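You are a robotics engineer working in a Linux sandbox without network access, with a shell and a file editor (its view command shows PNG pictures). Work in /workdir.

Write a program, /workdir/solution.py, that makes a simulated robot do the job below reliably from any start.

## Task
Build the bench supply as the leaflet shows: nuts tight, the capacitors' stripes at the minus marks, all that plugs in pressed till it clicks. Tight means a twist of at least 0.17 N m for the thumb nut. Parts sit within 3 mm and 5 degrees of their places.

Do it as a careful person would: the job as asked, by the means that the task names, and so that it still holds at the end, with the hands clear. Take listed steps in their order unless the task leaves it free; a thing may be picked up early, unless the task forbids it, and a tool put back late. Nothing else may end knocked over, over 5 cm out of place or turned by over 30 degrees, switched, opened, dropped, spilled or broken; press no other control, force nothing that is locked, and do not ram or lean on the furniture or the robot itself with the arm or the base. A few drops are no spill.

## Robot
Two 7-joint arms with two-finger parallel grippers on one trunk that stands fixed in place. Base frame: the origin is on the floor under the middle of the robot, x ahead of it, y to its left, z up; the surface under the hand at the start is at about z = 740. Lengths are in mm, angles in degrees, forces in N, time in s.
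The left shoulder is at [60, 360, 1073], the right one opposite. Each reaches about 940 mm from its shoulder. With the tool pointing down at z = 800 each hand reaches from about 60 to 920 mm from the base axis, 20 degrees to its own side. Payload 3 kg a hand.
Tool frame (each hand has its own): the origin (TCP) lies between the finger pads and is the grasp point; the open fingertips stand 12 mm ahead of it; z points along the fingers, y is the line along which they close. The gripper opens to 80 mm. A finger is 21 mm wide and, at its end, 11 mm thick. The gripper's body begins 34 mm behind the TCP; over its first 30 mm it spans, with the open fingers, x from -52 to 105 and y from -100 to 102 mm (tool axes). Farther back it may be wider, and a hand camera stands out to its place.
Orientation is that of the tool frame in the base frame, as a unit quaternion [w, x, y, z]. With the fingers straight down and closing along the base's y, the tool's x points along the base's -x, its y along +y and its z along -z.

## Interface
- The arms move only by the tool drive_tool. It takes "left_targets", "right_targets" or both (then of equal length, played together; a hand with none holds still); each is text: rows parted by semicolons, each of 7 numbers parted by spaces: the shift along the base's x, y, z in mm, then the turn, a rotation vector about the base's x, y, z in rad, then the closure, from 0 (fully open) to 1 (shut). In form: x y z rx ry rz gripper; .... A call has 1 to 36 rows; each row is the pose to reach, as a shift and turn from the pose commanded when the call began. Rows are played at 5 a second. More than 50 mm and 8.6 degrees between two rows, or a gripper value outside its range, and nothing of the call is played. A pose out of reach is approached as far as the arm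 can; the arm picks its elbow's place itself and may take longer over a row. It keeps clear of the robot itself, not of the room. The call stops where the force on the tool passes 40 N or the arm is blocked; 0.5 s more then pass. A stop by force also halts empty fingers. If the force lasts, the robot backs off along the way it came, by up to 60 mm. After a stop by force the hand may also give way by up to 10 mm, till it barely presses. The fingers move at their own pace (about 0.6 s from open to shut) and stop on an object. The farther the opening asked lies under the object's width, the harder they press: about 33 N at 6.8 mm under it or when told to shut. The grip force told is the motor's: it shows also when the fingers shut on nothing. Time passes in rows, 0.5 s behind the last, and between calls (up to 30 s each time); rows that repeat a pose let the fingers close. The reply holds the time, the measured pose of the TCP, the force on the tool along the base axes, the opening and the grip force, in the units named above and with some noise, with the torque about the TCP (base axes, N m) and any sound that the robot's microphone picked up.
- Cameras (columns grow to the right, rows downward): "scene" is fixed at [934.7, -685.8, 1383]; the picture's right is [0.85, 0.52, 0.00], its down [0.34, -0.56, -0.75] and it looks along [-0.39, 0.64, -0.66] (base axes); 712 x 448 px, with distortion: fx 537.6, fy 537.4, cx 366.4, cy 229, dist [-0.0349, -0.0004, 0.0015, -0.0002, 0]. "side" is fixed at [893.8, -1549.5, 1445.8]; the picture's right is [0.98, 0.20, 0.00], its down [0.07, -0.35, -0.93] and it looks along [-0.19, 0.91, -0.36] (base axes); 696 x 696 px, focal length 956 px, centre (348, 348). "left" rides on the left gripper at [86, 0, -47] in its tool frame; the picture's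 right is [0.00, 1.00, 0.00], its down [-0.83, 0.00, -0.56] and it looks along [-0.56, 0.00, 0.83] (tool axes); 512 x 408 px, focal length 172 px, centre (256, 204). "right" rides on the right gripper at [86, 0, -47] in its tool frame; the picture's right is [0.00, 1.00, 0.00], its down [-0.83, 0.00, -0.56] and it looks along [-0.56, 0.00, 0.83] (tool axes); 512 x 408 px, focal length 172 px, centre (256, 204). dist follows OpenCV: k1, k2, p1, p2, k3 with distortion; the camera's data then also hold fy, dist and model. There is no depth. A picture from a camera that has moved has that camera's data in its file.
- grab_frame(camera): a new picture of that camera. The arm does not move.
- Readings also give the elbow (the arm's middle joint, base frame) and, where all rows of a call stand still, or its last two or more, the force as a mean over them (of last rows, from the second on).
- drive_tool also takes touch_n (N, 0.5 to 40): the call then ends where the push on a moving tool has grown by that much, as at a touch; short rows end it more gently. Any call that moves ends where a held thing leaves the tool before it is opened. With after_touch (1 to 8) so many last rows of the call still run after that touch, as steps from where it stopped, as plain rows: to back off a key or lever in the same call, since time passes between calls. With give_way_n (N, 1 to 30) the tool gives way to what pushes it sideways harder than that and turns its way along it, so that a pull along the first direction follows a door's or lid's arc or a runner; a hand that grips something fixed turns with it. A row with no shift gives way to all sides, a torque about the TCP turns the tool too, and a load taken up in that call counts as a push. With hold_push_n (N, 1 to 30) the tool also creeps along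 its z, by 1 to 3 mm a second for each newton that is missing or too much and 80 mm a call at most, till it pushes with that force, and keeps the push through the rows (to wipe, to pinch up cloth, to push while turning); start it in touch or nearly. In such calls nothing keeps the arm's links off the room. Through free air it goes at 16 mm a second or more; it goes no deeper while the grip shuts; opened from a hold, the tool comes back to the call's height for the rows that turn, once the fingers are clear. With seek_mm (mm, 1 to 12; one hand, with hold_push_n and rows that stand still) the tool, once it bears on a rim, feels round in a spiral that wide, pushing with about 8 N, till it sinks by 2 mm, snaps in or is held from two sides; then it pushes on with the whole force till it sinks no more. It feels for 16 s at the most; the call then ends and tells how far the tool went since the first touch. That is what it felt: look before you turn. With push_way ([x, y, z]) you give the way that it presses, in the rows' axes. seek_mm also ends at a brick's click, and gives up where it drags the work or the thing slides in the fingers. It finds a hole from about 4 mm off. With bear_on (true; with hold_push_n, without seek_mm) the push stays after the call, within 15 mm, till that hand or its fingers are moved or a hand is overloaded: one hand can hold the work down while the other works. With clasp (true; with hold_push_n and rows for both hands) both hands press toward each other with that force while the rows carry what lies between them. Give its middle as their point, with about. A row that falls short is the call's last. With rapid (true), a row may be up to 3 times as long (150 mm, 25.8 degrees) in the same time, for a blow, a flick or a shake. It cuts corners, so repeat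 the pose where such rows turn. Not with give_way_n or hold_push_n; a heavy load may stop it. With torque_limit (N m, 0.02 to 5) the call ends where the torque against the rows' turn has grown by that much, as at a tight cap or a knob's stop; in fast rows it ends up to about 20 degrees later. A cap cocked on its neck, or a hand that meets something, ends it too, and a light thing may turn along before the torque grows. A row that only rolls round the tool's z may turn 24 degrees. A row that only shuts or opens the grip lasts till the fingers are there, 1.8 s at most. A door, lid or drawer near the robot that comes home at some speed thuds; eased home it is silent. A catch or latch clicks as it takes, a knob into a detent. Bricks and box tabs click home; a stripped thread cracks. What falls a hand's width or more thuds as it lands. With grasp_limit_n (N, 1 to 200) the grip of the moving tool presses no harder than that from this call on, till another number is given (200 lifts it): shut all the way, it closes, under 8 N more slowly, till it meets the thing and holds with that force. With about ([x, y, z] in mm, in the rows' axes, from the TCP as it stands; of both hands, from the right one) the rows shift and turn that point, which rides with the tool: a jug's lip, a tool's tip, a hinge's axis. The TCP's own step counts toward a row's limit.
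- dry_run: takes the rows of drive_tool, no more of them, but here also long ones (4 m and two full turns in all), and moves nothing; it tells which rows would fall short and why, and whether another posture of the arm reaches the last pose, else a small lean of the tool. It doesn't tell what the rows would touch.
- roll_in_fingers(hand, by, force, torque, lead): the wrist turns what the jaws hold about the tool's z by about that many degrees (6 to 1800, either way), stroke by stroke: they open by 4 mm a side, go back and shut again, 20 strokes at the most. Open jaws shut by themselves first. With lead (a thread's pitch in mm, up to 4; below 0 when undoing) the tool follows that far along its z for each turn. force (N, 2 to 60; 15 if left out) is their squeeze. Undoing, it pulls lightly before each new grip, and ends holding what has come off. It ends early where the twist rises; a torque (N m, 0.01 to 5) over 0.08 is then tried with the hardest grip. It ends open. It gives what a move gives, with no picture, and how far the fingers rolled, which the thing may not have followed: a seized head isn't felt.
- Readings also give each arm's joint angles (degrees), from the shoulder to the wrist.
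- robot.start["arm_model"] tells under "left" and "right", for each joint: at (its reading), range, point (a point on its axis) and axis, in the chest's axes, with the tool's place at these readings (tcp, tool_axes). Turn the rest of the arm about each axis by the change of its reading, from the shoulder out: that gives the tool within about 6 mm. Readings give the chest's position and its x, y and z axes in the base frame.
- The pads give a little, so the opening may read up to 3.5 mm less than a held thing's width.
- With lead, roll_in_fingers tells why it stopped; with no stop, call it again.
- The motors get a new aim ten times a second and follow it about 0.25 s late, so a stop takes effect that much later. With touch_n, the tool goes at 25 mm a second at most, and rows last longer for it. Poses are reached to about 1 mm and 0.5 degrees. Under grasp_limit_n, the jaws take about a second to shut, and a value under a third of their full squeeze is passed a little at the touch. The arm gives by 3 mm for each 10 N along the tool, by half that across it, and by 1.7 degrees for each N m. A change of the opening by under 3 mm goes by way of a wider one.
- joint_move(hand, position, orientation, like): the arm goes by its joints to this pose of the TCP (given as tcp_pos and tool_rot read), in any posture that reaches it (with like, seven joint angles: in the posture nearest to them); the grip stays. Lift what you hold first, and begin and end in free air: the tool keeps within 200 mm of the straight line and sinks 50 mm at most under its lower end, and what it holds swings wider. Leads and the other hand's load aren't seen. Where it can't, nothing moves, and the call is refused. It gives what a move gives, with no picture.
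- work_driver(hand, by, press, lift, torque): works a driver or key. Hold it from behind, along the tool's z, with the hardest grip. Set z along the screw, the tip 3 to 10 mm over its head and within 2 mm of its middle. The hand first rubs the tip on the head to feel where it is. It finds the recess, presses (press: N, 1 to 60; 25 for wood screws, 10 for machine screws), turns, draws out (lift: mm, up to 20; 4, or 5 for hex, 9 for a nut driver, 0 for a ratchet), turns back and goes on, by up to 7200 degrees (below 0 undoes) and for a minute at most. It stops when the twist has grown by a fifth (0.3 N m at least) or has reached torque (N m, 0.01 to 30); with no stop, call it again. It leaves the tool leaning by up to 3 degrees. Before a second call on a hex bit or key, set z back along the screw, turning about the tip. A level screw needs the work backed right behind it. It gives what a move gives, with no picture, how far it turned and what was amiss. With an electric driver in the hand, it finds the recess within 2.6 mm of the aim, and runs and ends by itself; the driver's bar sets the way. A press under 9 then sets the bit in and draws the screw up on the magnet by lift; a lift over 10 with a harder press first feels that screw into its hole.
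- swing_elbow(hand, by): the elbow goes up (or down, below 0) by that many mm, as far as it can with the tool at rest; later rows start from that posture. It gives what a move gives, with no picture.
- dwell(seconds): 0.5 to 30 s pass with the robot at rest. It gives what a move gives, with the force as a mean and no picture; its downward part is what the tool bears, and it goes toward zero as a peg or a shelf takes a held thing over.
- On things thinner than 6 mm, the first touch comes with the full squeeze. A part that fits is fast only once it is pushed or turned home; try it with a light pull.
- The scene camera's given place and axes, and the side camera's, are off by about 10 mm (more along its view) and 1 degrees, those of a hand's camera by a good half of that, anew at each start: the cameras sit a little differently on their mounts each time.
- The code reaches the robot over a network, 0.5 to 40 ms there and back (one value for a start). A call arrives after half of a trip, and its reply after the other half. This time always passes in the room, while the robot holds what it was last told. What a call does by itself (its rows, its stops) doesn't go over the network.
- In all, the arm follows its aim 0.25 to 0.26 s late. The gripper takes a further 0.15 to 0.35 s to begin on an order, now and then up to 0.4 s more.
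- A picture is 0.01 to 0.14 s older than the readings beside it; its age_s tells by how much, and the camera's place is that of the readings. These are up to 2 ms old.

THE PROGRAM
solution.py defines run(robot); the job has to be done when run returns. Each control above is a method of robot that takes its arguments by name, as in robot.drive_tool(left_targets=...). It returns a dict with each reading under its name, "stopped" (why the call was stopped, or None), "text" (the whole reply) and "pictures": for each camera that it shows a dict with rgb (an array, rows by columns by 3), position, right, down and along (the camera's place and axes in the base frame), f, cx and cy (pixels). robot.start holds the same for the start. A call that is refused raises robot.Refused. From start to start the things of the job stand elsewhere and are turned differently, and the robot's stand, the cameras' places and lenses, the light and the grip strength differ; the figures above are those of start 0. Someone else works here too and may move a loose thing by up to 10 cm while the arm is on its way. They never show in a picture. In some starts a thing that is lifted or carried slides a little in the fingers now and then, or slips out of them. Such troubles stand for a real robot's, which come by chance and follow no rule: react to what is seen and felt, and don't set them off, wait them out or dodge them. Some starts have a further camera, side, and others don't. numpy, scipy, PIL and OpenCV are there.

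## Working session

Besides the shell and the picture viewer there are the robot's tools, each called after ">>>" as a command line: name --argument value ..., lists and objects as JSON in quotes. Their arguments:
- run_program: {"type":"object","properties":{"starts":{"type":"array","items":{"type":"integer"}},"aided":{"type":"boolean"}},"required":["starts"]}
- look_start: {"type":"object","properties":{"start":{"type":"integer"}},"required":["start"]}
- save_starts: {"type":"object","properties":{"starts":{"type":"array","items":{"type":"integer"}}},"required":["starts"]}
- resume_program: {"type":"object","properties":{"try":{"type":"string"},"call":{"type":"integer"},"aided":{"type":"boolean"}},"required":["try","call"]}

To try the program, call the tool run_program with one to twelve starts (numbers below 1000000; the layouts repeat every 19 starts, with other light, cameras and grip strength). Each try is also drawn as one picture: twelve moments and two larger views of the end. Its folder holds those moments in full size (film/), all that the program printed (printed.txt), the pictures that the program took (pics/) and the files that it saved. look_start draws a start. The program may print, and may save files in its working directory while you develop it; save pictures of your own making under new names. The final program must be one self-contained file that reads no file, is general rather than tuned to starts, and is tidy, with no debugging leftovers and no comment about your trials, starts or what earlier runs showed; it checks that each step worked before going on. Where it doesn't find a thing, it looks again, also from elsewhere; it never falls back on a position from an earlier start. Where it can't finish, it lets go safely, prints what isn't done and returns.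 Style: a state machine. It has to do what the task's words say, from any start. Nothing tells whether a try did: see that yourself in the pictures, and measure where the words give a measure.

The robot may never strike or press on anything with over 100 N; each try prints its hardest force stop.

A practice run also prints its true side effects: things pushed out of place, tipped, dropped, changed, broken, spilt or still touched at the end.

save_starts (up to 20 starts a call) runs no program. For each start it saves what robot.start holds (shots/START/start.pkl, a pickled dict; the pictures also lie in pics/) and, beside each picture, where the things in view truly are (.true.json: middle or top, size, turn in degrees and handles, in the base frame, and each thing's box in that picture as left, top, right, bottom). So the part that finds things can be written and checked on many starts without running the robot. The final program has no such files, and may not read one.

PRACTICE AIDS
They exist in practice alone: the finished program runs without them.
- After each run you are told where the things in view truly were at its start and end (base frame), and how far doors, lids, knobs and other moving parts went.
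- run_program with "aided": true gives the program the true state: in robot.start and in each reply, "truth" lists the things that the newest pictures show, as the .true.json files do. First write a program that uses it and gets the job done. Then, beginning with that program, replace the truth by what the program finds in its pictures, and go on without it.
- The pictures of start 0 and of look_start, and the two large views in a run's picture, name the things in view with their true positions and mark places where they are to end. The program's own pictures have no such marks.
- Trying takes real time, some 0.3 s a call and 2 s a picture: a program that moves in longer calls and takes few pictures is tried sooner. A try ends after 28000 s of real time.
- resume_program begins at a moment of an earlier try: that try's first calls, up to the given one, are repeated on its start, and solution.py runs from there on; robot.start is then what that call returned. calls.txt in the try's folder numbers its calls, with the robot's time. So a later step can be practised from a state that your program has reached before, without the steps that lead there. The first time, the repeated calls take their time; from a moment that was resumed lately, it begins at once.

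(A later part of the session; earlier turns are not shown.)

```bash
cd /workdir; cat src/g_bench.py; cat dev/ed.py
```

```text
# ---------------------------------------------------------------- the bench

# What there is to find: the kind, how many, and how high above the bench they stand.
STOCK = ((BOARD, 1, 12), (PANEL, 1, 0), (RING, 1, 0), (DISC, 1, 0), (SINK, 1, 32), (RELAY, 1, 32),
         (FUSE, 1, 32), (CAPACITOR, 2, 11), (RECTIFIER, 1, 11), (METER, 1, 0), (NUT, 3, 0), (SPACER, 2, 0),
         (FAN, 1, 0), (RED_KNOB, 1, 0), (BLUE_KNOB, 1, 0), (HIGH_RACK, 1, 0), (LOW_RACK, 1, 0), (TEST_RIG, 1, 0))
FURNITURE = (HIGH_RACK, LOW_RACK, TEST_RIG)
# The turns about x after which a part is the same again.
FLIPS = {SPACER: (0, 180), RING: (0, 180), FAN: (0, 90, 180, 270)}
SURE = 0.5

# The rest of the hand in the tool frame: its middle, the camera and the wrist, and a bulge on either side.
HAND_BULK = (Box((24, 24), -40, -29.5), Box((56, 50), -90, -48, (60, 0)), Box((17, 50), -90, -53, (96.5, 0)),
             Box((110, 110), -260, -100))
BULGES = {side: (Ball(59.5, (0, y, -82.5)), Ball(55, (0, -y, -85))) for side, y in (("left", -55), ("right", 55))}
WRIST, STRAYS = Cylinder(58, -58, 132), (-33, 0, 33)
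HAND_SKIN = np.vstack([solid.skin(14.0) for solid in HAND_BODY + HAND_BULK + BULGES["left"][:1] + BULGES["right"][:1]])
HAND_CORNERS = HAND_SKIN[ConvexHull(HAND_SKIN).vertices]
CELL = 4.0
CELLS = np.stack(np.meshgrid(np.arange(0, 1400, CELL), np.arange(-900, 900, CELL), indexing="ij"), -1)


def cells_of(points):
    return tuple(np.rint((points[:, :2] - CELLS[0, 0]) / CELL).astype(int).clip(0, np.array(CELLS.shape[:2]) - 1).T)


def best_chassis(area, freedom=None):
    fits = [fit(CHASSIS, pose, area.views, freedom=freedom) for pose in area.candidates(CHASSIS, 0, 3)]
    return max(fits, key=lambda entry: entry[1])


def find_chassis(views):
    """The rough pose of the chassis, from single views that need not be exact."""
    for view in views:
        pose, share = best_chassis(Area([view], shift(550, 0, TABLE), (400, 600), 4.0), (20, 20, 20, 3, 3, 20))
        if share > 0.6:
            return placed(*pose[:2, 3], TABLE, yaw_of(pose))
    raise Trouble("the chassis is not to be seen")


def levelled(kind, pose):
    """The pose without a tilt that is too slight to be real."""
    if kind.span * math.radians(tilt_of(pose)) > 1.8:
        return pose
    x, y, z = carry(pose, kind.middle)
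    if abs(z - kind.middle[2] - TABLE) < 2.5:
        z = TABLE + kind.middle[2]
    return placed(x, y, z, yaw_of(pose)) @ shift(*-kind.middle)


class Bench:
    """What is known of the things on the bench."""

    def __init__(self, chassis):
        self.chassis, self.things, self.leaflet = chassis, [chassis], None
        self.last_seen, self.holes, self.outline = {}, [], None

    def all(self, kind):
        return [thing for thing in self.things if thing.kind is kind]

    def loose(self, kind):
        return [thing for thing in self.all(kind) if thing.base is None]

    def others(self, thing):
        return [other for other in self.things if other is not thing]

    def missing(self):
        return [kind for kind, count, _ in STOCK if kind not in FURNITURE and len(self.all(kind)) < count]

    def seat(self, step):
        return self.all(step.base)[0].pose @ step.seat

    def move(self, thing, pose):
        """Notes a new pose of the thing, and of all that is built on it."""
        for rider in self.things:
            if rider.base is thing:
                self.move(rider, pose @ inverse(thing.pose) @ rider.pose)
        thing.pose = pose

    def follow_chassis(self, view):
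        """Notes where the view shows the chassis, sought round about if need be; tells whether it shows well."""
        chassis = self.chassis
        pose, share = fit(CHASSIS, chassis.pose, [view], self.others(chassis))
        if share < 0.6:
            for guess in Area([view], pose, (250, 200), 2.6).candidates(CHASSIS, 0, 4):
                self.move(chassis, guess)
                guess, better = fit(CHASSIS, guess, [view], self.others(chassis))
                if better > max(share + 0.15, 0.55):
                    pose, share = guess, better
        self.move(chassis, pose)
        return share > 0.48

    def lose(self, thing):
        self.things.remove(thing)
        self.last_seen[thing.kind] = thing.pose

    def last_pose(self, kind):
        return self.last_seen.get(kind, self.chassis.pose)

    def take_stock(self, views):
        """Searches the views for all the parts. The bench is taken to reach as far as they stand."""
        areas = [Area(views, self.chassis.pose @ shift(60, 50), (470, 230), step) for step in (1.3, 2.6)]
        for kind, count, rest in STOCK:
            for pose, sureness in search(kind, rest, areas[kind.radius > 50], self.things):
                if len(self.all(kind)) < count and all(distance(pose, thing.pose) > 12 for thing in self.all(kind)):
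                    if sureness > (0.25 if kind in FURNITURE else SURE):
                        self.things.append(Thing(kind, pose))
                    else:
                        self.last_seen.setdefault(kind, pose)
        self.things += [Thing(STAND, raised(board.pose, -12)) for board in self.all(BOARD)]
        self.outline = cv2.convexHull(self.obstacles()[:, :2].astype(np.float32))
        for thing in self.things[1:]:
            if not self.orient(thing, views, self.chassis.pose):
                self.lose(thing)

    def found(self, kind, pose, views):
        """Notes a missing part at this pose; returns it, or None if the views do not tell its turn."""
        before = self.last_pose(kind)
        poses = [pose @ shift(*kind.middle) @ turn("x", flip) @ shift(*-kind.middle) for flip in FLIPS.get(kind, (0,))]
        pose = min(poses, key=lambda pose: tilt_of(pose) - 20 * abs(pose[:3, 1] @ before[:3, 1]))
        thing = Thing(kind, levelled(kind, pose))
        if not self.orient(thing, views, before):
            return None
        self.things.append(thing)
        return thing

    def orient(self, thing, views, like):
        """Settles the turn that the outline leaves open, if the views tell it. Parts in a rack lie along it.

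        A part that is the same from both sides is taken to be turned more or less like the given pose.
        """
        kind, others = thing.kind, self.others(thing)
        racks = [rack for rack in others if rack.kind in FURNITURE and upright(thing.pose) and kind.pins
                 and abs(rack.gap(thing.pose[None, :3, 3])[0]) < 2.5
                 and not (kind.period and abs(wrap(yaw_of(thing.pose) - yaw_of(rack.pose), 180)) > 10)]
        if racks:
            thing.pose = placed(*thing.pose[:2, 3], racks[0].skin()[:, 2].max(), yaw_of(racks[0].pose))
        if kind is CAPACITOR and racks:
            contrasts = [stripe_contrast(thing.pose @ turn("z", yaw), views, others) for yaw in (0, 180)]
            thing.pose = thing.pose @ turn("z", 180 * np.argmax(contrasts))
            if np.ptp(contrasts) < 0.15:
                return False
        elif kind is CAPACITOR:
            thing.pose = turned_by_stripe(thing, views, others)
        elif kind is METER:
            thing.pose = turned_by_dial(thing, views, others)
        elif kind.period == 180 and thing.pose[:3, 0] @ like[:3, 0] < 0:
            thing.pose = thing.pose @ turn("z", 180)
        if racks and all(distance(thing.pose, hole.pose) > 5 for hole in self.holes):
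            self.holes.append(Thing(kind, thing.pose))
        return True

    def obstacles(self, without=None):
        return np.vstack([thing.skin() for thing in self.others(without)])

    def before_leaflet(self, points):
        return ((points - self.leaflet[1]) @ self.leaflet[0]).min() if self.leaflet else math.inf

    def room(self, arm, tool, opening, obstacles, most):
        """How far the hand stays from the obstacles, the bench and the leaflet at this pose.

        What is lower than the fingertips does not count for the fingers.
        """
        corners = carry(tool, HAND_CORNERS)
        tips = carry(tool, [(x, y, 12) for x in (-10.5, 10.5) for y in (-opening / 2 - 11, opening / 2 + 11)])
        gaps = [most if tips[:, 2].min() > TABLE + 1 else -most, corners[:, 2].min() - TABLE - 4,
                self.before_leaflet(np.vstack([corners, tips]))]
        wrists = [arm.wrist(tool, stray) for stray in STRAYS]
        for solids, pose, lowest, span in ((fingers(opening), tool, tips[:, 2].min() - 1, 90),
                                           (HAND_BODY + HAND_BULK + BULGES[arm.side], tool, corners[:, 2].min() - most, 230),
                                           *[((WRIST,), wrist, wrist[2, 3] - 145 - most, 170) for wrist in wrists]):
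            points = obstacles[obstacles[:, 2] > lowest]
            points = carry(inverse(pose), points[(np.abs(points[:, :2] - pose[:2, 3]) < span).all(1)])
            gaps += [solid.gap(points).min() for solid in solids if len(points) and min(gaps) > -3]
        return float(min(gaps))

    def skyline(self, without):
        """For each of the CELLS, how high the things near it reach."""
        heights, points = np.full(CELLS.shape[:2], TABLE), self.obstacles(without)
        if self.leaflet:
            normal, point = self.leaflet
            heights = (point[2] - (CELLS - point[:2]) @ normal[:2] / normal[2]).clip(TABLE, TABLE + 300)
        np.maximum.at(heights, cells_of(points), points[:, 2])
        return cv2.dilate(heights, cv2.getStructuringElement(cv2.MORPH_ELLIPSE, (7, 7)))

    def route(self, arm, goal, thing=None, held=None):
        """The rows that take the hand over all that is on its way. With a thing in it, it goes low and slowly."""
        stride, margin = (25, 18) if thing else (40, 22)
        openings = [arm.opening] if thing else np.linspace(arm.opening, 80 * (1 - arm.closure), 4)
        body = np.vstack([HAND_SKIN, *[finger.skin(8.0) for opening in openings for finger in fingers(round(opening))]]
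                         + ([carry(held, thing.kind.skin)] if thing else []))
        rows, skyline, needs = [arm.pose] + arm.line(arm.pose, goal, stride), self.skyline(thing), []
        for row in rows:
            points = np.vstack([carry(row, body)] + [carry(arm.wrist(row, stray), WRIST.skin(30.0)) for stray in STRAYS])
            rise = margin + (skyline[cells_of(points)] - points[:, 2]).max()
            needs.append(row[2, 3] + (rise if thing else max(rise, 0)))
        needs = np.r_[arm.pose[2, 3], maximum_filter1d(needs, 3), goal[2, 3]]
        heights = np.minimum(np.maximum.accumulate(needs), np.maximum.accumulate(needs[::-1])[::-1])
        marks = [arm.pose, *[raised(row, z - row[2, 3]) for row, z in zip(rows, heights[1:])], goal]
        return [between(start, end, share) for start, end in zip(marks, marks[1:])
                for share in np.linspace(0, 1, math.ceil(distance(start, end) / (1.2 * stride) + 0.001) + 1)[1:]]

    def inside(self, point):
        """How far the point is inside the outline of the bench."""
        return cv2.pointPolygonTest(self.outline, point[:2].tolist(), True)

    def places(self, spacing):
        """A grid of points on the bench, and how far inside its outline each is."""
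        grid = carry(self.chassis.pose, [(x, y, 0) for x in range(-600, 700, spacing) for y in range(-240, 400, spacing)])
        return grid, np.array([self.inside(point) for point in grid])

    def free_spots(self, without):
        """The places on the bench that have the most room around them."""
        grid, inside = self.places(12)
        gaps = np.minimum(KDTree(self.obstacles(without)[:, :2]).query(grid[:, :2])[0], 1.5 * inside + 20)
        gaps = np.minimum(gaps, [self.before_leaflet(point) - 30 for point in grid])
        return grid[apart(grid, gaps, 80, 3)]

    def hiding_places(self, kind):
        """Where to look for a missing part: where it was last, then farther and farther from there."""
        first = np.r_[carry(self.last_pose(kind), kind.middle)[:2], TABLE]
        grid, inside = self.places(120)
        away = np.linalg.norm(grid - first, axis=1)
        return [first] + [grid[i] for i in np.argsort(away) if inside[i] > -45 and away[i] > 50]
def sub(f,a,b):
    f='/workdir/src/'+f.removesuffix('.py')+'.py' if '/' not in f else f
    s=open(f).read();assert s.count(a)==1,(f,a[:60],s.count(a));open(f,'w').write(s.replace(a,b))
def cut(f,a,b,new):
    "replace from the start of a up to (not including) b"
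    f='/workdir/src/'+f.removesuffix('.py')+'.py' if '/' not in f else f
    s=open(f).read();assert s.count(a)==1,(f,a[:60],s.count(a));i=s.index(a);j=s.index(b,i) if b else len(s);open(f,'w').write(s[:i]+new+s[j:])
```

```bash
cd /workdir; cat src/c_parts.py src/d_view.py
```

```text
# ---------------------------------------------------------------- the parts

SIGHTS = Rotation.random(500, random_state=0).apply(UP)


def spread_over(rows, count):
    return rows[np.linspace(0, len(rows) - 1, count).astype(int)]


@dataclass(eq=False)
class Kind:
    """A part's shape about the middle of the face it sits on; x runs along the chassis.

    The first solid is its body. face holds points of its top that have its colour: log red/green,
    log blue/green and log brightness, all against the bench; coats are the colours of its sides,
    where they differ. It looks the same again when turned by period (0: round).
    """
    name: str
    solids: list
    face: np.ndarray
    colour: tuple
    marks: list = field(default_factory=list)
    period: float = 0.0
    coats: tuple = ()

    def edges(self, eye):
        """The edges that show from this eye."""
        edges = np.vstack([s.edges(eye) for s in self.solids if s.drawn] + self.marks)
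        return edges[~hidden(self.solids, edges[:, :3], eye, -0.25)]

    @cached_property
    def middle(self):
        return (self.skin.min(0) + self.skin.max(0)) / 2

    @cached_property
    def span(self):
        return float(np.linalg.norm(self.skin - self.middle, axis=1).max())

    @cached_property
    def core(self):
        """Some points well inside the body."""
        skin = self.solids[0].skin(4.0)
        return spread_over(skin + 0.3 * (skin.mean(0) - skin), 24)

    @cached_property
    def looks(self):
        """For each of the SIGHTS, an equal number of the edges that show from there."""
        return np.array([spread_over(self.edges(self.middle + 150 * sight), 56) for sight in SIGHTS])

    @cached_property
    def skin(self):
        return np.vstack([solid.skin(4.0) for solid in self.solids])

    @cached_property
    def outline(self):
        """The level edges that show from straight above."""
        edges = np.vstack([s.lines[s.lines[:, 2] == s.high] for s in self.solids if s.drawn]
                          + [mark for mark in self.marks if not mark[:, 5].any()])
        return edges[~hidden(self.solids, edges[:, :3], 1e4 * UP, -0.25)]

    @cached_property
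    def pins(self):
        """How far its pins stand out; without any it can stand on the bench."""
        return max(0.0, -self.skin[:, 2].min())

    @cached_property
    def radius(self):
        return float(np.linalg.norm(self.skin[:, :2], axis=1).max())


@dataclass(eq=False)
class Thing:
    """A part in the room. Once it is built in, base is the thing that it sits on."""
    kind: Kind
    pose: np.ndarray
    base: "Thing" = None

    def skin(self):
        return carry(self.pose, self.kind.skin)

    def gap(self, points):
        local = carry(inverse(self.pose), points)
        return np.min([solid.gap(local) for solid in self.kind.solids], axis=0)


def pins(spread):
    return [Cylinder(1.5, -7, 0, (0, y)) for y in (-spread, spread)]


TALL_STUD, SHORT_STUDS = (-95, 44), ((-117, -43), (43, -43))
FUSE_HOLDER, SINK_SEAT, FAN_SLOT = (-42, 45), (-3, 45), (43, 45)
PANEL_SLOTS = ((101, -66), (101, 66))
SOCKETS = (-45, -15, 14, 44)
FINS = [6.04 * fin + side for fin in range(-3, 4) for side in (-0.75, 0.75)]
WINDOW, SHAFTS = (0, 36), ((0, -9.7), (0, -46.7))
WHITE, BLACK, WOOD = (0.03, -0.03, 0.1), (0.02, 0.08, -1.1), (0.28, -0.42, 0.0)

CHASSIS = Kind("chassis", [
    Box((270, 154.4), 6.5, 9), *[Box((270, 2.8), 6.5, 18, (0, y)) for y in (-78.6, 78.6)],
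    Cylinder(3, 9, 69, TALL_STUD), *[Cylinder(2.5, 9, 42, at) for at in SHORT_STUDS],
    Cylinder(8.8, 9, 43, FUSE_HOLDER), Box((24.1, 48.1), 9, 17, SINK_SEAT),
    Box((22.2, 52), 9, 22, FAN_SLOT), *[Box((52, 12), 9, 17, at) for at in PANEL_SLOTS]],
    rectangle((150, 40), 9, (-10, -20)), (-0.26, 0.2, -0.3), [circle(30, 9.4, TALL_STUD)], 360)
BOARD = Kind("board", [Box((186, 56), 0, 2), Box((116.2, 22.2), 2, 10), Box((20, 9), 2, 11, (-78, -22))],
             rectangle((130, 50), 2), (-0.64, -0.34, -0.75),
             [circle(3.4, 2, (x, 0)) for x in (-80, 80)]
             + [circle(2.5, 10, (x, y)) for x in SOCKETS for y in (-5, 5)], 360)
PANEL = Kind("panel", [Box((56.4, 140.3), 40, 42.8), *[Box((39.6, 3), 0, 40, (0, y)) for y in (-66, 66)],
                       *[Cylinder(3, 43, 56, at, drawn=False) for at in SHAFTS]],
             rectangle((46, 130), 43), (0.04, -0.13, 0.3), [rectangle((35.8, 30.3), 42.8, WINDOW)], 360)
STAND = Kind("board's stand", [Box((186, 56), 0, 12)], rectangle((130, 8), 12), WOOD, [], 180)
LOW_RACK = Kind("low rack", [Box((150, 40), 0, 11)], rectangle((130, 34), 11), WOOD,
                [circle(2.7, 11.5, at) for at in corners((138, 28), (0, 0))], 180)
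HIGH_RACK = Kind("high rack", [Box((150, 56), 0, 32)], rectangle((80, 46), 32), WOOD,
                 [circle(2.7, 32.5, at) for at in corners((138, 44), (0, 0))], 180)
TEST_RIG = Kind("test rig", [Box((99, 92), 12, 46), Box((136, 113), 0, 12, drawn=False)],
                rectangle((88, 80), 46), (0.0, 0.12, -0.8), [], 180)
SPACER = Kind("spacer", [Cylinder(7, 0, 14)], circle(5.2, 14), WHITE, [circle(3.4, 13.7), circle(3.4, 0.3)])
RING = Kind("transformer", [Cylinder(29.1, 8.3, 22.5), Cylinder(24, 0, 30, drawn=False)],
            circle(20, 30), (0.6, -0.47, -0.55))
DISC = Kind("clamp disc", [Cylinder(21.8, 0, 2), Cylinder(8.7, 2, 12)], circle(16, 2), WHITE, [circle(4, 11.7), circle(4, 0)])
NUT = Kind("thumb nut", [Cylinder(11.9, 6.2, 15.6), Cylinder(7, 0, 6.2)],
           circle(7.5, 15.6), (0.22, -0.75, -0.5), [circle(3.4, 15.6), circle(3.4, 0)])
CAPACITOR = Kind("capacitor", [Cylinder(10.9, 0.5, 34.5), *pins(5)], circle(5, 34.5), (0.02, 0.03, -0.15),
                 [circle(8.8, 34.7)], coats=((0.55, -0.08, -0.6),))
STRIPED = replace(CAPACITOR, marks=CAPACITOR.marks + [segment((x, -9.7, 1), (x, -9.7, 34), 2) for x in (-5.4, 5.4)])
RECTIFIER = Kind("rectifier", [Box((19.6, 21.4), 0.3, 13.7), *pins(5)], circle(7, 13.7), BLACK, [circle(2.6, 13.7)], 180)
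RELAY = Kind("relay", [Box((19.6, 25.6), 0.3, 21.7), *pins(5)], circle(6, 21.7), (-0.68, 0.45, -0.45), [], 180)
FUSE = Kind("fuse carrier", [Cylinder(8.2, 0, 12.8), Cylinder(4, -27, 0)],
            circle(4, 12.8), (0.19, -1.08, -0.2))
SINK = Kind("heat sink", [Box((29.8, 49.8), 0, 44.7, drawn=False), *pins(15),
                          *[Box((29.8, 1.5), 0, 44.7, (0, y)) for y in (-24.15, 24.15)]],
            rectangle((1, 40), 44.7), (0.02, 0.04, -0.2),
            [segment((3 * x, y, z), (14.9 * x, y, z)) for x in (-1, 1) for y in FINS for z in (0, 44.7)]
            + [segment((x, y, 0), (x, y, 44.7), 9) for x in (-14.9, 14.9) for y in FINS]
            + [segment((x, 6.04 * fin + 1, z), (x, 6.04 * fin + 5, z))
               for x in (-2.5, 2.5) for fin in range(-4, 4) for z in (0, 44.7)],
            180, (WHITE, BLACK, (-0.26, 0.2, -0.8)))
FINS_UP = replace(SINK, solids=[Box((44.7, 49.8), 0, 29.8, drawn=False)],
                  marks=[segment((-22.3, y, 29.8), (22.3, y, 29.8)) for y in (*FINS, -24.9, -23.4, 23.4, 24.9)])
FAN = Kind("fan", [Box((12, 41), 0, 41)], rectangle((4, 30), 41), BLACK,
           [circle(radius, x)[:, (2, 0, 1, 5, 3, 4)] + (0, 0, 20.5, 0, 0, 0) for radius in (8.5, 18) for x in (-6, 6)], 180)
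METER = Kind("meter", [Box((42.7, 37), 16, 28.3), Box((33.5, 28), 0, 16)], circle(11, 28.3), WHITE,
             [rectangle((37.3, 30.2), 28.4)], 180, (WHITE, BLACK))
RED_KNOB, BLUE_KNOB = (
    Kind(name, [Cylinder(10.2, 0.4, 15.9)], circle(6, 16.8), colour, [circle(9.1, 16.8), circle(3.5, 0.4)])
    for name, colour in (("red knob", (1.1, 0.0, -0.7)), ("blue knob", (-0.5, 0.6, -0.6))))


# ---------------------------------------------------------------- pictures

class View:
    """One picture of a hand camera, with the hand's pose and opening at that moment."""

    def __init__(self, picture, tool, opening, mount, bench_colour):
        self.rgb = np.ascontiguousarray(picture["rgb"])
        self.colours = self.rgb.astype(np.float32)
        self.focal = picture["f"]
        self.centre = np.array([picture["cx"], picture["cy"]]) - 0.5
        self.told = shift(*picture["position"])
        self.told[:3, :3] = Rotation.from_matrix(
            np.stack([picture["right"], picture["down"], picture["along"]], 1)).as_matrix()
        self.tool, self.opening, self.hand = tool, opening, HAND_BODY + fingers(opening)
        self.bench_colour = bench_colour
        self.remount(mount)

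    def remount(self, mount):
        self.pose = self.told @ mount
        self.eye = self.pose[:3, 3]
        self.open = np.pad(np.ones(np.array(self.rgb.shape[:2]) - 8, np.uint8), 4)
        for solid in self.hand:
            pixels = self.project(carry(self.tool, solid.skin(20.0))).clip(-1e4, 1e4)
            cv2.fillConvexPoly(self.open, cv2.convexHull(pixels.astype(np.int32)), 0)

    def project(self, points):
        local = (points - self.eye) @ self.pose[:3, :3]
        return local[..., :2] / np.maximum(local[..., 2:], 1.0) * self.focal + self.centre

    def shows(self, pixels):
        """Which pixels lie in the picture and off the hand."""
        return cv2.remap(self.open, pixels.astype(np.float32), None, cv2.INTER_NEAREST) > 0

    def worth(self, points):
        """Near and steep views of a place count for more."""
        way = (self.eye - points).astype(np.float32)
        return (200 * way[..., 2] / np.einsum("...i,...i", way, way)) ** 2

    def clear(self, points, things=()):
        """Which points neither the hand nor one of the things hides."""
        pixels = self.project(points)
        free = ((pixels >= 5) & (pixels < np.array(self.rgb.shape[1::-1]) - 5)).all(-1)
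        middle = points.mean(0)
        spread = np.linalg.norm(points - middle, axis=1).max()
        near = [t for t in things if off_line(t.pose[:2, 3], middle[:2], self.eye[:2]) < t.kind.radius + spread]
        for solids, pose in [(self.hand, self.tool)] + [(t.kind.solids, t.pose) for t in near]:
            back = inverse(pose)
            free &= ~hidden(solids, carry(back, points), carry(back, self.eye), 0.8)
        return free

    def sample(self, pixels):
        return cv2.remap(self.colours, pixels.astype(np.float32), None, cv2.INTER_CUBIC)

    def tones(self, colours):
        """Colours of this picture, in the terms in which a kind of part has them."""
        red, green, blue = np.moveaxis(np.log(colours.clip(0) + 4), -1, 0)
        return np.stack([red - green, blue - green, (red + green + blue) / 3], -1) - self.bench_colour


HAND_BODY = (Box((64, 204), -100, -34), Box((24, 36), -90, -42, (-42, 0)))


@cache
def fingers(opening):
    """The fingers in the tool frame."""
    return tuple(Box((21, outer - inner), low, high, (0, side * (opening + inner + outer) / 2))
                 for inner, outer, low, high in ((0, 11, -8, 12), (2, 17, -16, -2), (4, 22, -24, -10), (4, 27, -34, -20))
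                 for side in (-1, 1))


def calibrate(views):
    """Finds how the camera really sits on its hand, from points seen in several of the views."""
    sift, found = cv2.SIFT_create(contrastThreshold=0.02, enable_precise_upscale=True), []
    mask = np.full(views[0].rgb.shape[:2], 255, np.uint8)
    mask[250:, :200] = mask[250:, 320:] = mask[350:] = 0
    for view in views:
        keys, looks = sift.detectAndCompute(cv2.cvtColor(view.rgb, cv2.COLOR_RGB2GRAY), mask)
        rays = np.c_[(np.array([k.pt for k in keys]) - view.centre) / view.focal, np.ones(len(keys))]
        found.append((rays, np.sqrt(looks / looks.sum(1, keepdims=True))))
    pairs = [(i, j, found[i][0][a.queryIdx], found[j][0][a.trainIdx])
             for i, j in itertools.combinations(range(len(views)), 2)
             for a, b in cv2.BFMatcher().knnMatch(found[i][1], found[j][1], k=2)
             if a.distance < 0.72 * b.distance]
    first, second, rays_a, rays_b = map(np.array, zip(*pairs))

    def misses(x):
        poses = np.array([view.told for view in views]) @ moved(x)
        one, two = poses[first], poses[second]
        a = np.einsum("nij,nj->ni", one[:, :3, :3], rays_a)
        b = np.einsum("nij,nj->ni", two[:, :3, :3], rays_b)
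        base, normal = two[:, :3, 3] - one[:, :3, 3], np.cross(a, b)
        lines = np.c_[np.einsum("nij,ni->nj", one[:, :3, :2], np.cross(b, base)),
                      np.einsum("nij,ni->nj", two[:, :3, :2], np.cross(base, a))]
        depths = [(np.cross(base, ray) * normal).sum(1) / ((normal ** 2).sum(1) + 1e-12) for ray in (b, a)]
        error = (base * normal).sum(1) / (np.linalg.norm(lines, axis=1) + 1e-9) * views[0].focal
        return error, (np.minimum(*depths) > 40) & (depths[0] < 1500), one[:, :3, 3] + a * depths[0][:, None]

    x, scale = np.zeros(6), np.array([6, 6, 6, 1.1, 1.1, 1.1])
    for limit in (8, 3, 1.5, 0.8, 0.6):
        error, ahead, points = misses(x)
        good = ahead & (np.abs(error) < limit)
        x = least_squares(lambda x: np.r_[misses(x)[0][good], 0.2 * x / scale], x,
                          loss="soft_l1", f_scale=limit / 4, x_scale=scale).x
    return moved(x), points[good]


def edge_pixels(view, kind, pose, others):
    """The model's edge points that this view shows: points, pixels and normals in the picture."""
    edges = kind.edges(carry(inverse(pose), view.eye))
    if upright(pose):
        edges = edges[edges[:, 2] > -0.1]
    if not len(edges):
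        return np.zeros((3, 0, 3))
    points = carry(pose, edges[:, :3])
    pixels = view.project(points)
    tangents = view.project(carry(pose, edges[:, :3] + 0.1 * edges[:, 3:])) - pixels
    lengths = np.linalg.norm(tangents, axis=1)
    keep = view.clear(points, others) & (lengths > 0.015)
    normals = tangents[keep][:, ::-1] * (1, -1) / lengths[keep, None]
    return edges[keep, :3], pixels[keep], normals


def nearest_edges(view, pixels, normals, reach):
    """How far along each normal the picture has an edge, and how strong it is."""
    steps = np.arange(-reach - 1.5, reach + 1.6, 0.5)
    lines = pixels[:, None] + steps[None, :, None] * normals[:, None]
    across = (normals[:, ::-1] * (-1, 1))[:, None]
    profile = sum(view.sample(lines + k * across) for k in (-1, 0, 1)) / 3
    slope = np.linalg.norm(profile[:, 3:] - profile[:, :-3], axis=2)
    offsets = (steps[3:] + steps[:-3]) / 2
    peaks = (slope[:, 1:-1] >= slope[:, 2:]) & (slope[:, 1:-1] >= slope[:, :-2])
    best = (np.sqrt(slope[:, 1:-1]) * peaks * np.exp(-0.5 * (offsets[1:-1] / reach) ** 2)).argmax(1) + 1
    rows = np.arange(len(pixels))
    before, top, after = (slope[rows, best + k] for k in (-1, 0, 1))
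    fine = np.clip(0.25 * (before - after) / np.minimum(before - 2 * top + after, -1e-6), -0.5, 0.5)
    return offsets[best] + fine, top * peaks[rows, best - 1]


def match_edges(kind, pose_at, freedom, views, others, reaches):
    """Finds the values x at which the model, at pose_at(x, view), lies on the edges in the views.

    freedom tells how far each value may stray. Returns x and which edge points are borne out.
    """
    x, prior = np.zeros(len(freedom)), np.diag(0.5 / np.square(freedom))
    for reach in reaches:
        slopes, errors, strengths = [], [], []
        for view in views:
            points, pixels, normals = edge_pixels(view, kind, pose_at(x, view), others)
            if len(points) < 5:
                continue
            error, strength = nearest_edges(view, pixels, normals, reach)
            nudged = [view.project(carry(pose_at(x + 0.01 * unit, view), points)) for unit in np.eye(len(x))]
            slopes.append(((np.array(nudged) - pixels) * normals).sum(2).T / 0.01)
            errors.append(error)
            strengths.append(strength)
        if not errors:
            return x, np.zeros(1, bool)
        slope, error = np.vstack(slopes), np.concatenate(errors)
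        trust, step = np.clip((np.concatenate(strengths) - 8) / 25, 0, 1), 0 * x
        for _ in range(6):
            weight = trust / (1 + ((error - slope @ step) / (0.3 * reach)) ** 2) ** 2
            step = np.linalg.solve(slope.T @ (slope * weight[:, None]) + prior,
                                   slope.T @ (weight * error) - prior @ x)
        x = x + step
    return x, (np.abs(error - slope @ step) < 0.8) & (trust > 0.1)


def fit(kind, pose, views, others=(), freedom=None, axes=None, reaches=(4, 3, 2, 1.5, 1.5)):
    """The pose near this one that the views bear out best, and the share of its edges that they do.

    freedom tells how far it may shift along and turn about the axes; without it, it stays standing.
    """
    freedom = np.array(freedom or (20, 20, 0, 0, 0, 20 if kind.period or not upright(pose) else 0), float)
    axes = shift(*carry(pose, kind.middle)) if axes is None else axes
    local, free = inverse(axes) @ pose, np.eye(6)[freedom > 0]

    def pose_at(x, _):
        return axes @ moved(x @ free) @ local

    x, borne_out = match_edges(kind, pose_at, freedom[freedom > 0], views, others, reaches)
    return pose_at(x, None), float(borne_out.mean())


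def evidence(kind, pose, views, others):
    """How many of the model's edge points the views bear out at this pose, less those they do not."""
    borne_out = match_edges(kind, lambda x, _: pose @ shift(*x), (0.1,) * 3, views, others, (1.5,))[1]
    return float((borne_out - 0.45).sum())


def refine_mount(views, thing):
    """The last correction to a camera's mount, from a known thing that stands on the bench."""
    def pose_at(x, view):
        return view.pose @ inverse(view.pose @ moved(x[:6])) @ thing.pose @ placed(x[6], x[7], 0, x[8])

    freedom = (1, 1, 2, 0.2, 0.2, 0.2, 20, 20, 20)
    return moved(match_edges(thing.kind, pose_at, freedom, views, (), (4, 3, 2, 1.5, 1.5, 1.5))[0][:6])
```

```bash
cd /workdir; cat src/e_find.py; cat dev/off.py
```

```text
# ---------------------------------------------------------------- finding things

class Area:
    """A level patch of the bench as all the views together show it from above."""

    def __init__(self, views, frame, half, step=1.0):
        self.views, self.frame, self.step = views, frame, step
        self.grid = np.stack(np.meshgrid(*[np.arange(-h, h, step) for h in half]), -1)
        self.fields = {}

    def points(self, height):
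        return carry(self.frame, np.dstack([self.grid, np.full(self.grid.shape[:2], height)]))

    def edge_field(self, height):
        """At each place, the direction (as twice its angle) and sureness of an edge at that height."""
        if height not in self.fields:
            points = self.points(height).astype(np.float32)
            total, weights = 0.0, 1e-9
            for view in self.views:
                pixels = view.project(points)
                weight = view.worth(points) * cv2.erode(view.shows(pixels).astype(np.float32), None)
                picture = view.sample(pixels)
                gx, gy = (cv2.Sobel(picture, cv2.CV_32F, *order) for order in ((1, 0), (0, 1)))
                xx, yy, xy = (np.einsum("ijk,ijk->ij", a, b) for a, b in ((gx, gx), (gy, gy), (gx, gy)))
                total = total + np.array([xx - yy, 2 * xy]) * (weight / (xx + yy + 70 ** 2))
                weights = weights + weight
            self.fields[height] = (total / weights).astype(np.float32)
        return self.fields[height]

    def scores(self, kind, rest, yaw):
        """How well the part's outline lies on the edges, for each place of its middle."""
        outline, size = kind.outline, math.ceil(kind.radius / self.step) + 1
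        cells = np.rint(carry(turn("z", yaw), outline[:, :3])[:, :2] / self.step).astype(int) + size
        doubled = 2 * (np.arctan2(outline[:, 4], outline[:, 3]) + math.radians(yaw))
        total, heights = 0.0, 3 * np.rint((rest + outline[:, 2]) / 3)
        for height in np.unique(heights):
            level = heights == height
            if level.mean() < 0.1:
                continue
            for edges, wave in zip(self.edge_field(height), (np.cos, np.sin)):
                stencil = np.zeros((2 * size + 1,) * 2, np.float32)
                np.add.at(stencil, (cells[level, 1], cells[level, 0]), -wave(doubled[level]))
                total = total + cv2.filter2D(edges, -1, stencil, borderType=cv2.BORDER_CONSTANT)
        return total / len(outline)

    def candidates(self, kind, rest, count):
        """The poses where the part's outline fits best."""
        turns = math.ceil(math.radians(kind.period) * kind.radius / (3 * self.step)) or 1
        yaws = np.arange(turns) * kind.period / turns
        scores = np.array([self.scores(kind, rest, yaw) for yaw in yaws])
        best, which = scores.max(0), scores.argmax(0)
        peaks = np.argwhere(best >= cv2.dilate(best, np.ones((9, 9))))
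        peaks = peaks[np.argsort(-best[tuple(peaks.T)])][:count]
        return [self.frame @ placed(*self.grid[i, j], rest, yaws[which[i, j]]) for i, j in peaks]


def colour_of(points, views, others=()):
    """The colour of these points in each view that shows them, and the worth of those views."""
    colours, weights = [], []
    for view in views:
        shown = points[view.clear(points, others)]
        if len(shown) > len(points) / 3:
            colours.append(view.tones(np.median(view.sample(view.project(shown)[None])[0], axis=0)))
            weights.append(float(view.worth(shown).mean()))
    return np.reshape(colours, (-1, 3)), np.array(weights)


def alike(tones, colour):
    spread = np.r_[0.13 + 0.3 * np.abs(colour[:2]), 0.7]
    return np.exp(-0.5 * (((tones - colour) / spread) ** 2).sum(-1))


def coated(kind, tones):
    """From 0 to 1: whether these could be the part's colours, in light or shade."""
    return np.max([alike(tones + (0, 0, shade), coat)
                   for coat in kind.coats or [kind.colour] for shade in (0, 0.6)], axis=0)


def likeness(kind, pose, views, others):
    """From 0 to 1: whether the part has its colour at this pose."""
    if upright(pose):
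        colours, weights = colour_of(carry(pose, kind.face[:, :3]), views, others)
        return float(alike(colours, kind.colour) @ weights / (weights.sum() + 1e-12))
    core = carry(pose, kind.core)
    tones = [view.tones(view.sample(view.project(core)[None])[0])[view.clear(core, others)] for view in views]
    return min(1.0, 1.5 * coated(kind, np.vstack(tones)).sum() / (sum(map(len, tones)) + 1e-12))


def judge(kind, pose, views, others):
    """Fits the part near this pose; returns the pose and, from 0 to 1, how sure it is to be there."""
    face = carry(pose, kind.face[:, :3])
    views = sorted(views, key=lambda view: -view.worth(face).mean() * view.clear(face, others).mean())[:6]
    if likeness(kind, pose, views, others) < 0.03:
        return pose, 0.0
    pose, share = fit(kind, pose, views, others, reaches=(3, 2, 1.5))
    return pose, share * likeness(kind, pose, views, others) ** 0.3


def search(kind, rest, area, others):
    """All the places in the area where such a part may stand at that height, the surest first."""
    found, large = [], kind.radius > 50
    for pose in area.candidates(kind, rest, 8 if large else 30):
        body = carry(pose, kind.skin[kind.skin[:, 2] > 1])
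        if all(thing.gap(body).min() > -4.5 for thing in others):
            found += [judge(kind, pose @ placed(0, aside, 0, yaw), area.views, others)
                      for yaw in ((0, 180) if kind.period == 360 else (0,)) for aside in ((0, -3, 3) if large else (0,))]
    return sorted(found, key=lambda entry: -entry[1])


SIDES = Rotation.create_group("O")


class Clues:
    """Where one view has edges and a part's colours, for trying very many poses of the part at once."""

    def __init__(self, view, kind):
        self.view, self.kind = view, kind
        self.coat = coated(kind, view.tones(view.colours)).astype(np.float32) * view.open
        picture = np.log(view.colours + 25)
        gx, gy = (cv2.Sobel(picture, cv2.CV_32F, *order) for order in ((1, 0), (0, 1)))
        xx, yy, xy = (np.einsum("ijk,ijk->ij", a, b) for a, b in ((gx, gx), (gy, gy), (gx, gy)))
        self.edges = np.dstack([xx - yy, 2 * xy]) * (view.open / (xx + yy + 0.6))[..., None]

    def at(self, picture, pixels):
        column, row = np.moveaxis(np.rint(pixels).astype(int), -1, 0)
        return picture[row.clip(0, len(picture) - 1), column.clip(0, picture.shape[1] - 1)]

    def promise(self, middles):
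        """Whether there is anything like the part about each of these points."""
        size = self.kind.span * self.view.focal / 160
        busy = cv2.GaussianBlur(np.linalg.norm(self.edges, axis=2), (0, 0), size / 1.5)
        return self.at(cv2.GaussianBlur(self.coat, (0, 0), size / 3) * np.minimum(busy, 0.2), self.view.project(middles))

    def scores(self, turns, middles, blur):
        """How well the part fits for each of these turns (matrices) with its middle at these points."""
        kind, view = self.kind, self.view
        sights = np.einsum("nji,nj->ni", turns, view.eye - middles)
        edges, backs = kind.looks[(sights @ SIGHTS.T).argmax(1)], turns.transpose(0, 2, 1)
        points = (edges[..., :3] - kind.middle) @ backs + middles[:, None]
        pixels = view.project(points)
        x, y = np.moveaxis(view.project(points + edges[..., 3:] @ backs) - pixels, -1, 0)
        found = self.at(cv2.GaussianBlur(self.edges, (0, 0), blur) * (0.6 + 0.7 * blur), pixels)
        lined = (found[..., 0] * (y * y - x * x) - found[..., 1] * 2 * x * y) / (x * x + y * y + 0.02)
        coat = self.at(self.coat, view.project((kind.core - kind.middle) @ backs + middles[:, None]))
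        return lined.clip(-0.3, 0.8).mean(1) * np.minimum(1.5 * coat.mean(1) + 0.1, 1)


def apart(points, scores, spacing, count):
    """The indices of the best of the points that keep this distance from each other."""
    chosen, scores = [], scores.copy()
    while len(chosen) < count and scores.max() > -np.inf:
        chosen.append(scores.argmax())
        scores[np.linalg.norm(points - points[chosen[-1]], axis=1) < spacing] = -np.inf
    return chosen


def guesses(kind, views, target, reach, others):
    """Poses near the target in which the part may lie, whichever way up: random tries, the best bred on."""
    chance, clues = np.random.default_rng(0), [Clues(view, kind) for view in views]
    near = [thing for thing in others if math.dist(thing.pose[:2, 3], target[:2]) < thing.kind.radius + 2 * reach]
    least = max(-kind.solids[0].gap(kind.middle[None])[0] - 3, 2)

    def clearance(points):
        return np.min([points[:, 2] - TABLE] + [thing.gap(points) for thing in near], axis=0)

    middles = (*target[:2], TABLE) + chance.uniform((-reach, -reach, least), (reach, reach, 75), (150000, 3))
    promise = np.mean([np.log(clue.promise(middles) + 0.01) for clue in clues], axis=0)
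    best = np.argsort(-promise)[:20000]
    middles, promise, gaps = middles[best], promise[best], clearance(middles[best])
    promise[(gaps < least) | (gaps > kind.span + 3)] = -np.inf
    places = middles[apart(middles, promise, 0.8 * kind.span, 30)]
    shown = np.array([view.clear(places, others) for view in views])
    origins = chance.integers(len(places), size=50000)
    lying = Rotation.from_rotvec(chance.uniform(0, 2 * np.pi, (35000, 1)) * UP) * SIDES[chance.integers(24, size=35000)]
    turns = Rotation.concatenate([lying, Rotation.random(15000, random_state=0)])
    middles, scale = places[origins], min(0.25 * kind.span, 8)
    for blur in np.geomspace(1.2 + kind.span / 10, 1.0, 6):
        turns = Rotation.from_rotvec(chance.normal(0, 0.7 * scale / kind.span, middles.shape)) * turns
        middles = middles + chance.normal(0, scale, middles.shape)
        scores = sum(clue.scores(turns.as_matrix(), middles, blur) * seen[origins] for clue, seen in zip(clues, shown))
        scores *= np.where(clearance(middles) < least, 0.5, 1) / (shown.sum(0)[origins] + 1)
        ends = np.hstack([middles, middles + kind.span * turns.apply(UP)])
        best = apart(ends, scores, 0.5 * kind.span, 60)
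        poses = [shift(*middles[i]) @ spin(turns[i].as_rotvec()) @ shift(*-kind.middle) for i in best]
        best = np.repeat(best, 200)
        turns, middles, origins, scale = turns[best], middles[best], origins[best], 0.62 * scale
    return poses[:12]


def laid(kind, pose):
    """The part tilted to the nearest pose in which it can rest on something level."""
    planes, down = ConvexHull(kind.skin - kind.middle).equations, -pose[2, :3]
    for _ in range(10):
        down = planes[(planes[:, :3] @ down / planes[:, 3]).argmin(), :3]
    tilt = Rotation.align_vectors([-UP], [pose[:3, :3] @ down])[0].as_rotvec()
    middle = carry(pose, kind.middle)
    return shift(*middle) @ spin(tilt) @ shift(*-middle) @ pose


def could_rest(kind, pose, others):
    """Whether something bears the part at this pose, and the body of nothing else passes through it."""
    skin, body = carry(pose, kind.skin), carry(pose, kind.skin[kind.skin[:, 2] > -0.1])
    inward = body.mean(0) - body
    inner = body + 2 * inward / np.linalg.norm(inward, axis=1, keepdims=True) + 2 * UP
    for thing in others:
        points = carry(inverse(thing.pose), inner)
        if thing.kind is not PANEL and hidden(thing.kind.solids[:1], points, points.mean(0), 0).any():
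            return False
    return min([skin[:, 2].min() - TABLE] + [thing.gap(skin).min() for thing in others]) < 3


def settle(kind, pose, views, others, tilting=20):
    """Fits the part near this pose; returns the pose and how sure it is to be there."""
    pose, share = fit(kind, pose, views, others, (20, 20, 20, tilting, tilting, 20), reaches=(4, 3, 2, 1.5))
    body = carry(pose, kind.skin[kind.skin[:, 2] > (1 if upright(pose) else -99)])
    taken = any(thing.gap(body).min() < -6.5 or np.median(thing.gap(carry(pose, kind.core))) < 0 for thing in others)
    if taken or carry(pose, kind.skin)[:, 2].min() < TABLE - 3:
        return pose, 0.0
    return pose, share * likeness(kind, pose, views, others) ** 0.3 * (1 if could_rest(kind, pose, others) else 0.65)


def turned_over(kind, pose, way):
    """The pose after this turn about the middle of the part's body."""
    middle = kind.core.mean(0)
    return pose @ shift(*middle) @ way @ shift(*-middle)


def climbed(kind, pose, sureness, views, others):
    """Moves the part along its own axes for as long as it fits clearly better."""
    while True:
        step, better = max((settle(kind, pose @ shift(*way * axis), views, others) for axis in np.eye(3) for way in (-6, 6)),
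                           key=lambda entry: entry[1])
        if better < sureness + 0.02:
            return pose, sureness
        pose, sureness = step, better


def find_anyhow(kind, views, target, reach, others, hint):
    """The likeliest pose of the part near the target or the hint, however it has fallen, and how sure that is."""
    area = Area(views, shift(*target[:2], TABLE), (reach + kind.radius,) * 2, 1.3 + 1.3 * (kind.radius > 50))
    poses = [hint] + [pose for rest in (0, 10, 32) for pose in area.candidates(kind, rest, 3)]
    if kind is SINK:
        poses += [pose @ shift(-22.3, 0, 14.9) @ turn("y", 90)
                  for rest in (0, 9, 15, 21, 32) for pose in area.candidates(FINS_UP, rest, 2)]
    found = [settle(kind, pose, views, others) for pose in poses + guesses(kind, views, target, reach, others)]
    pose, sureness = climbed(kind, *max(found, key=lambda entry: entry[1]), views, others)
    found = [settle(kind, turned_over(kind, pose, spin(way)), views, others) for way in SIDES.as_rotvec()]
    found.append((pose, sureness))
    least = 0.8 * max(entry[1] for entry in found)
    pose, sureness = max((entry for entry in found if entry[1] >= least),
                         key=lambda entry: evidence(kind, entry[0], views, others))
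    pose, sureness = climbed(kind, pose, sureness, views, others)
    if kind.pins and kind.period:
        pose = max(pose, turned_over(kind, pose, turn("y", 180)),
                   key=lambda pose: evidence(kind, pose, views, others) + 200 * pin_contrast(kind, pose, views, others))
    resting, nearly = settle(kind, laid(kind, pose), views, others, tilting=0)
    alone = all(thing.gap(carry(resting, kind.skin)).min() > 5 for thing in others)
    return (resting, nearly) if nearly > (0.7 if alone else 0.92) * sureness else (pose, sureness)


def find_leaflet(points, front):
    """The steep plane that most of the points lie on: its normal toward front and a point on it."""
    points = points[(points[:, 2] > TABLE + 20) & (points[:, 2] < TABLE + 300)]
    best, chance = points[:0], np.random.default_rng(0)
    for _ in range(400 if len(points) > 30 else 0):
        a, b, c = points[chance.choice(len(points), 3, replace=False)]
        normal = np.cross(b - a, c - a)
        normal /= np.linalg.norm(normal) + 1e-9
        near = points[np.abs((points - a) @ normal) < 2]
        if 0.1 < abs(normal[2]) < 0.8 and len(near) > len(best):
            best = near
    if len(best) < 30:
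        return None
    middle = best.mean(0)
    normal = np.linalg.svd(best - middle, full_matrices=False)[2][2]
    return normal * np.sign((front - middle) @ normal), middle


def stripe_contrast(pose, views, others):
    """How much paler a capacitor at this pose is on its -y side than next to it; a little, if that is not seen."""
    bearings = np.radians(np.array([-50, -40, -8, 0, 8, 40, 50]) - 90)
    ways = np.c_[np.cos(bearings), np.sin(bearings), 0 * bearings] @ pose[:3, :3].T
    side = pose[:3, 3] + 10.9 * ways + np.arange(10, 30, 4)[:, None, None] * pose[:3, 2]
    total, weights = 0.015, 0.05
    for view in views:
        sight = (view.eye - side[2, 3]) / np.linalg.norm(view.eye - side[2, 3])
        flanks = [i for i in (0, 1, 5, 6) if ways[i] @ sight > 0.3]
        if flanks and ways[3] @ sight > 0.35 and view.clear(side.reshape(-1, 3), others).all():
            colours = np.log(view.sample(view.project(side)).clip(0) + 4)
            pale = np.median(colours[..., 2] - 0.6 * colours[..., 0], axis=0)
            total += (ways[3] @ sight) * (pale[2:5].min() - pale[flanks].mean())
            weights += ways[3] @ sight
    return total / weights


def pin_contrast(kind, pose, views, others):
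    """Up to 1: how much the part's pins at this pose stand out; a little, if they are not seen."""
    points = carry(pose, [(*pin.at, z) for pin in kind.solids if pin.low < 0 for z in (-2, -3.5, -5)])
    body, contrasts = Thing(replace(kind, solids=kind.solids[:1]), pose), [0.3]
    for view in views:
        side = np.cross(pose[:3, 2], view.eye - points[0])
        lines = points + np.outer((-2.8, 0, 2.8), side / np.linalg.norm(side))[:, None]
        steps = np.diff(np.log(view.sample(view.project(lines)).clip(0) + 15), axis=0)
        contrasts += list(np.linalg.norm(steps, axis=2).min(0)[view.clear(points, [*others, body])])
    return min(np.mean(contrasts), 1)


def turned_by_stripe(thing, views, others):
    """The capacitor's pose, end for end and about its axis, as its stripe and its pins show."""
    middle = shift(*thing.kind.core.mean(0))
    frames = [thing.pose @ middle @ turn("x", flip) @ turn("z", roll) for flip in (0, 180) for roll in range(0, 360, 20)]
    poses = [fit(STRIPED, frame @ inverse(middle), views, others, (3, 3, 3, 3, 3, 10), frame, reaches=(3, 2, 1.5))[0]
             for frame in frames]
    return max(poses, key=lambda pose: evidence(STRIPED, pose, views, others)
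               + 40 * stripe_contrast(pose, views, others) + 40 * pin_contrast(CAPACITOR, pose, views, others))


def turned_by_dial(thing, views, others):
    """The meter's pose, turned so that its letter, which is below the middle, stands upright."""
    below, above = (colour_of(carry(thing.pose, circle(1.2, 28.3, (0, y))[:, :3]), views, others) for y in (-4, 4))
    brightness = [colours[:, 2] @ weights / (weights.sum() + 1e-12) for colours, weights in (below, above)]
    return thing.pose @ turn("z", 180 * (brightness[0] > brightness[1]))
import glob,sys,os,json
sys.path.insert(0,'/workdir/dev')
for _f in sorted(glob.glob('/workdir/src/*.py')): exec(compile(open(_f).read(),_f,'exec'))
exec(open('/workdir/dev/hook.py').read())
from mont import mont
def loadview(f,mount=None):
    d=pickle.load(open(f,'rb'))
    if 'told' in d:
        T=d['told'];v=View(dict(rgb=d['rgb'],f=d['f'],cx=256,cy=204,position=T[:3,3],right=T[:3,0],down=T[:3,1],along=T[:3,2]),d['tool'],d['opening'],inverse(T)@d['pose'] if mount is None else mount,d.get('bench',np.zeros(3)))
    else:
        w,x,y,z=d['rot'];T=shift(*d['tcp']);T[:3,:3]=Rotation.from_quat([x,y,z,w]).as_matrix();v=View(d,T,d.get('opening') or 80,mount,np.zeros(3))
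    v.name=os.path.basename(f)[:-4];return v
def oldviews(d):
    V={}
    for h in('left','right'):
        x=np.load(f'{d}/cal_{h}.npy');V[h]=[loadview(f,shift(*x[:3])@spin(x[3:])) for f in sorted(glob.glob(f'{d}/v*_{h}.pkl'))]
    return V
def W(run,n,mount=None): return loadview(glob.glob(f'/workdir/runs/{run}/w{n:03d}_*.pkl')[0],mount)
def show(run,ns,cols=3,k=1,crop=None):
    ims=[]
    for n in ns:
        v=W(run,n);im=v.rgb[::-1,::-1,::-1]
        if crop: im=im[crop[1]:crop[3],crop[0]:crop[2]]
        im=cv2.resize(im,None,fx=k,fy=k,interpolation=cv2.INTER_CUBIC);cv2.putText(im,v.name,(3,14),0,.5,(0,255,255),1);ims.append(im)
    mont(ims,cols,'/workdir/dev/a.png')
KINDS={v.name:v for v in list(globals().values()) if isinstance(v,Kind) and v not in(STRIPED,FINS_UP)}
def ortho(V,F,half,z,step=1.0,things=()):
    A=Area(V,F,half,step);P=A.points(z).astype(np.float32);tot=0;ws=1e-9
    for v in V:
        px=v.project(P);w=(v.worth(P)*v.shows(px))**2;tot=tot+v.sample(px)*w[...,None]*np.exp(5-v.bench_colour[2])**(1 if v.bench_colour[2] else 0);ws=ws+w
    im=(tot/ws[...,None]).clip(0,255).astype(np.uint8)[...,::-1].copy()
    for t in things:
        for p in carry(inverse(F)@t.pose,t.kind.outline[:,:3]): cv2.circle(im,(int(round((p[0]+half[0])/step)),int(round((p[1]+half[1])/step))),0,(255,0,255),-1)
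    return im[::-1].copy()
def fmt2(T): return '[%.1f %.1f %.1f | yaw %.1f tilt %.1f]'%(T[0,3],T[1,3],T[2,3]-TABLE,yaw_of(T),tilt_of(T))
```

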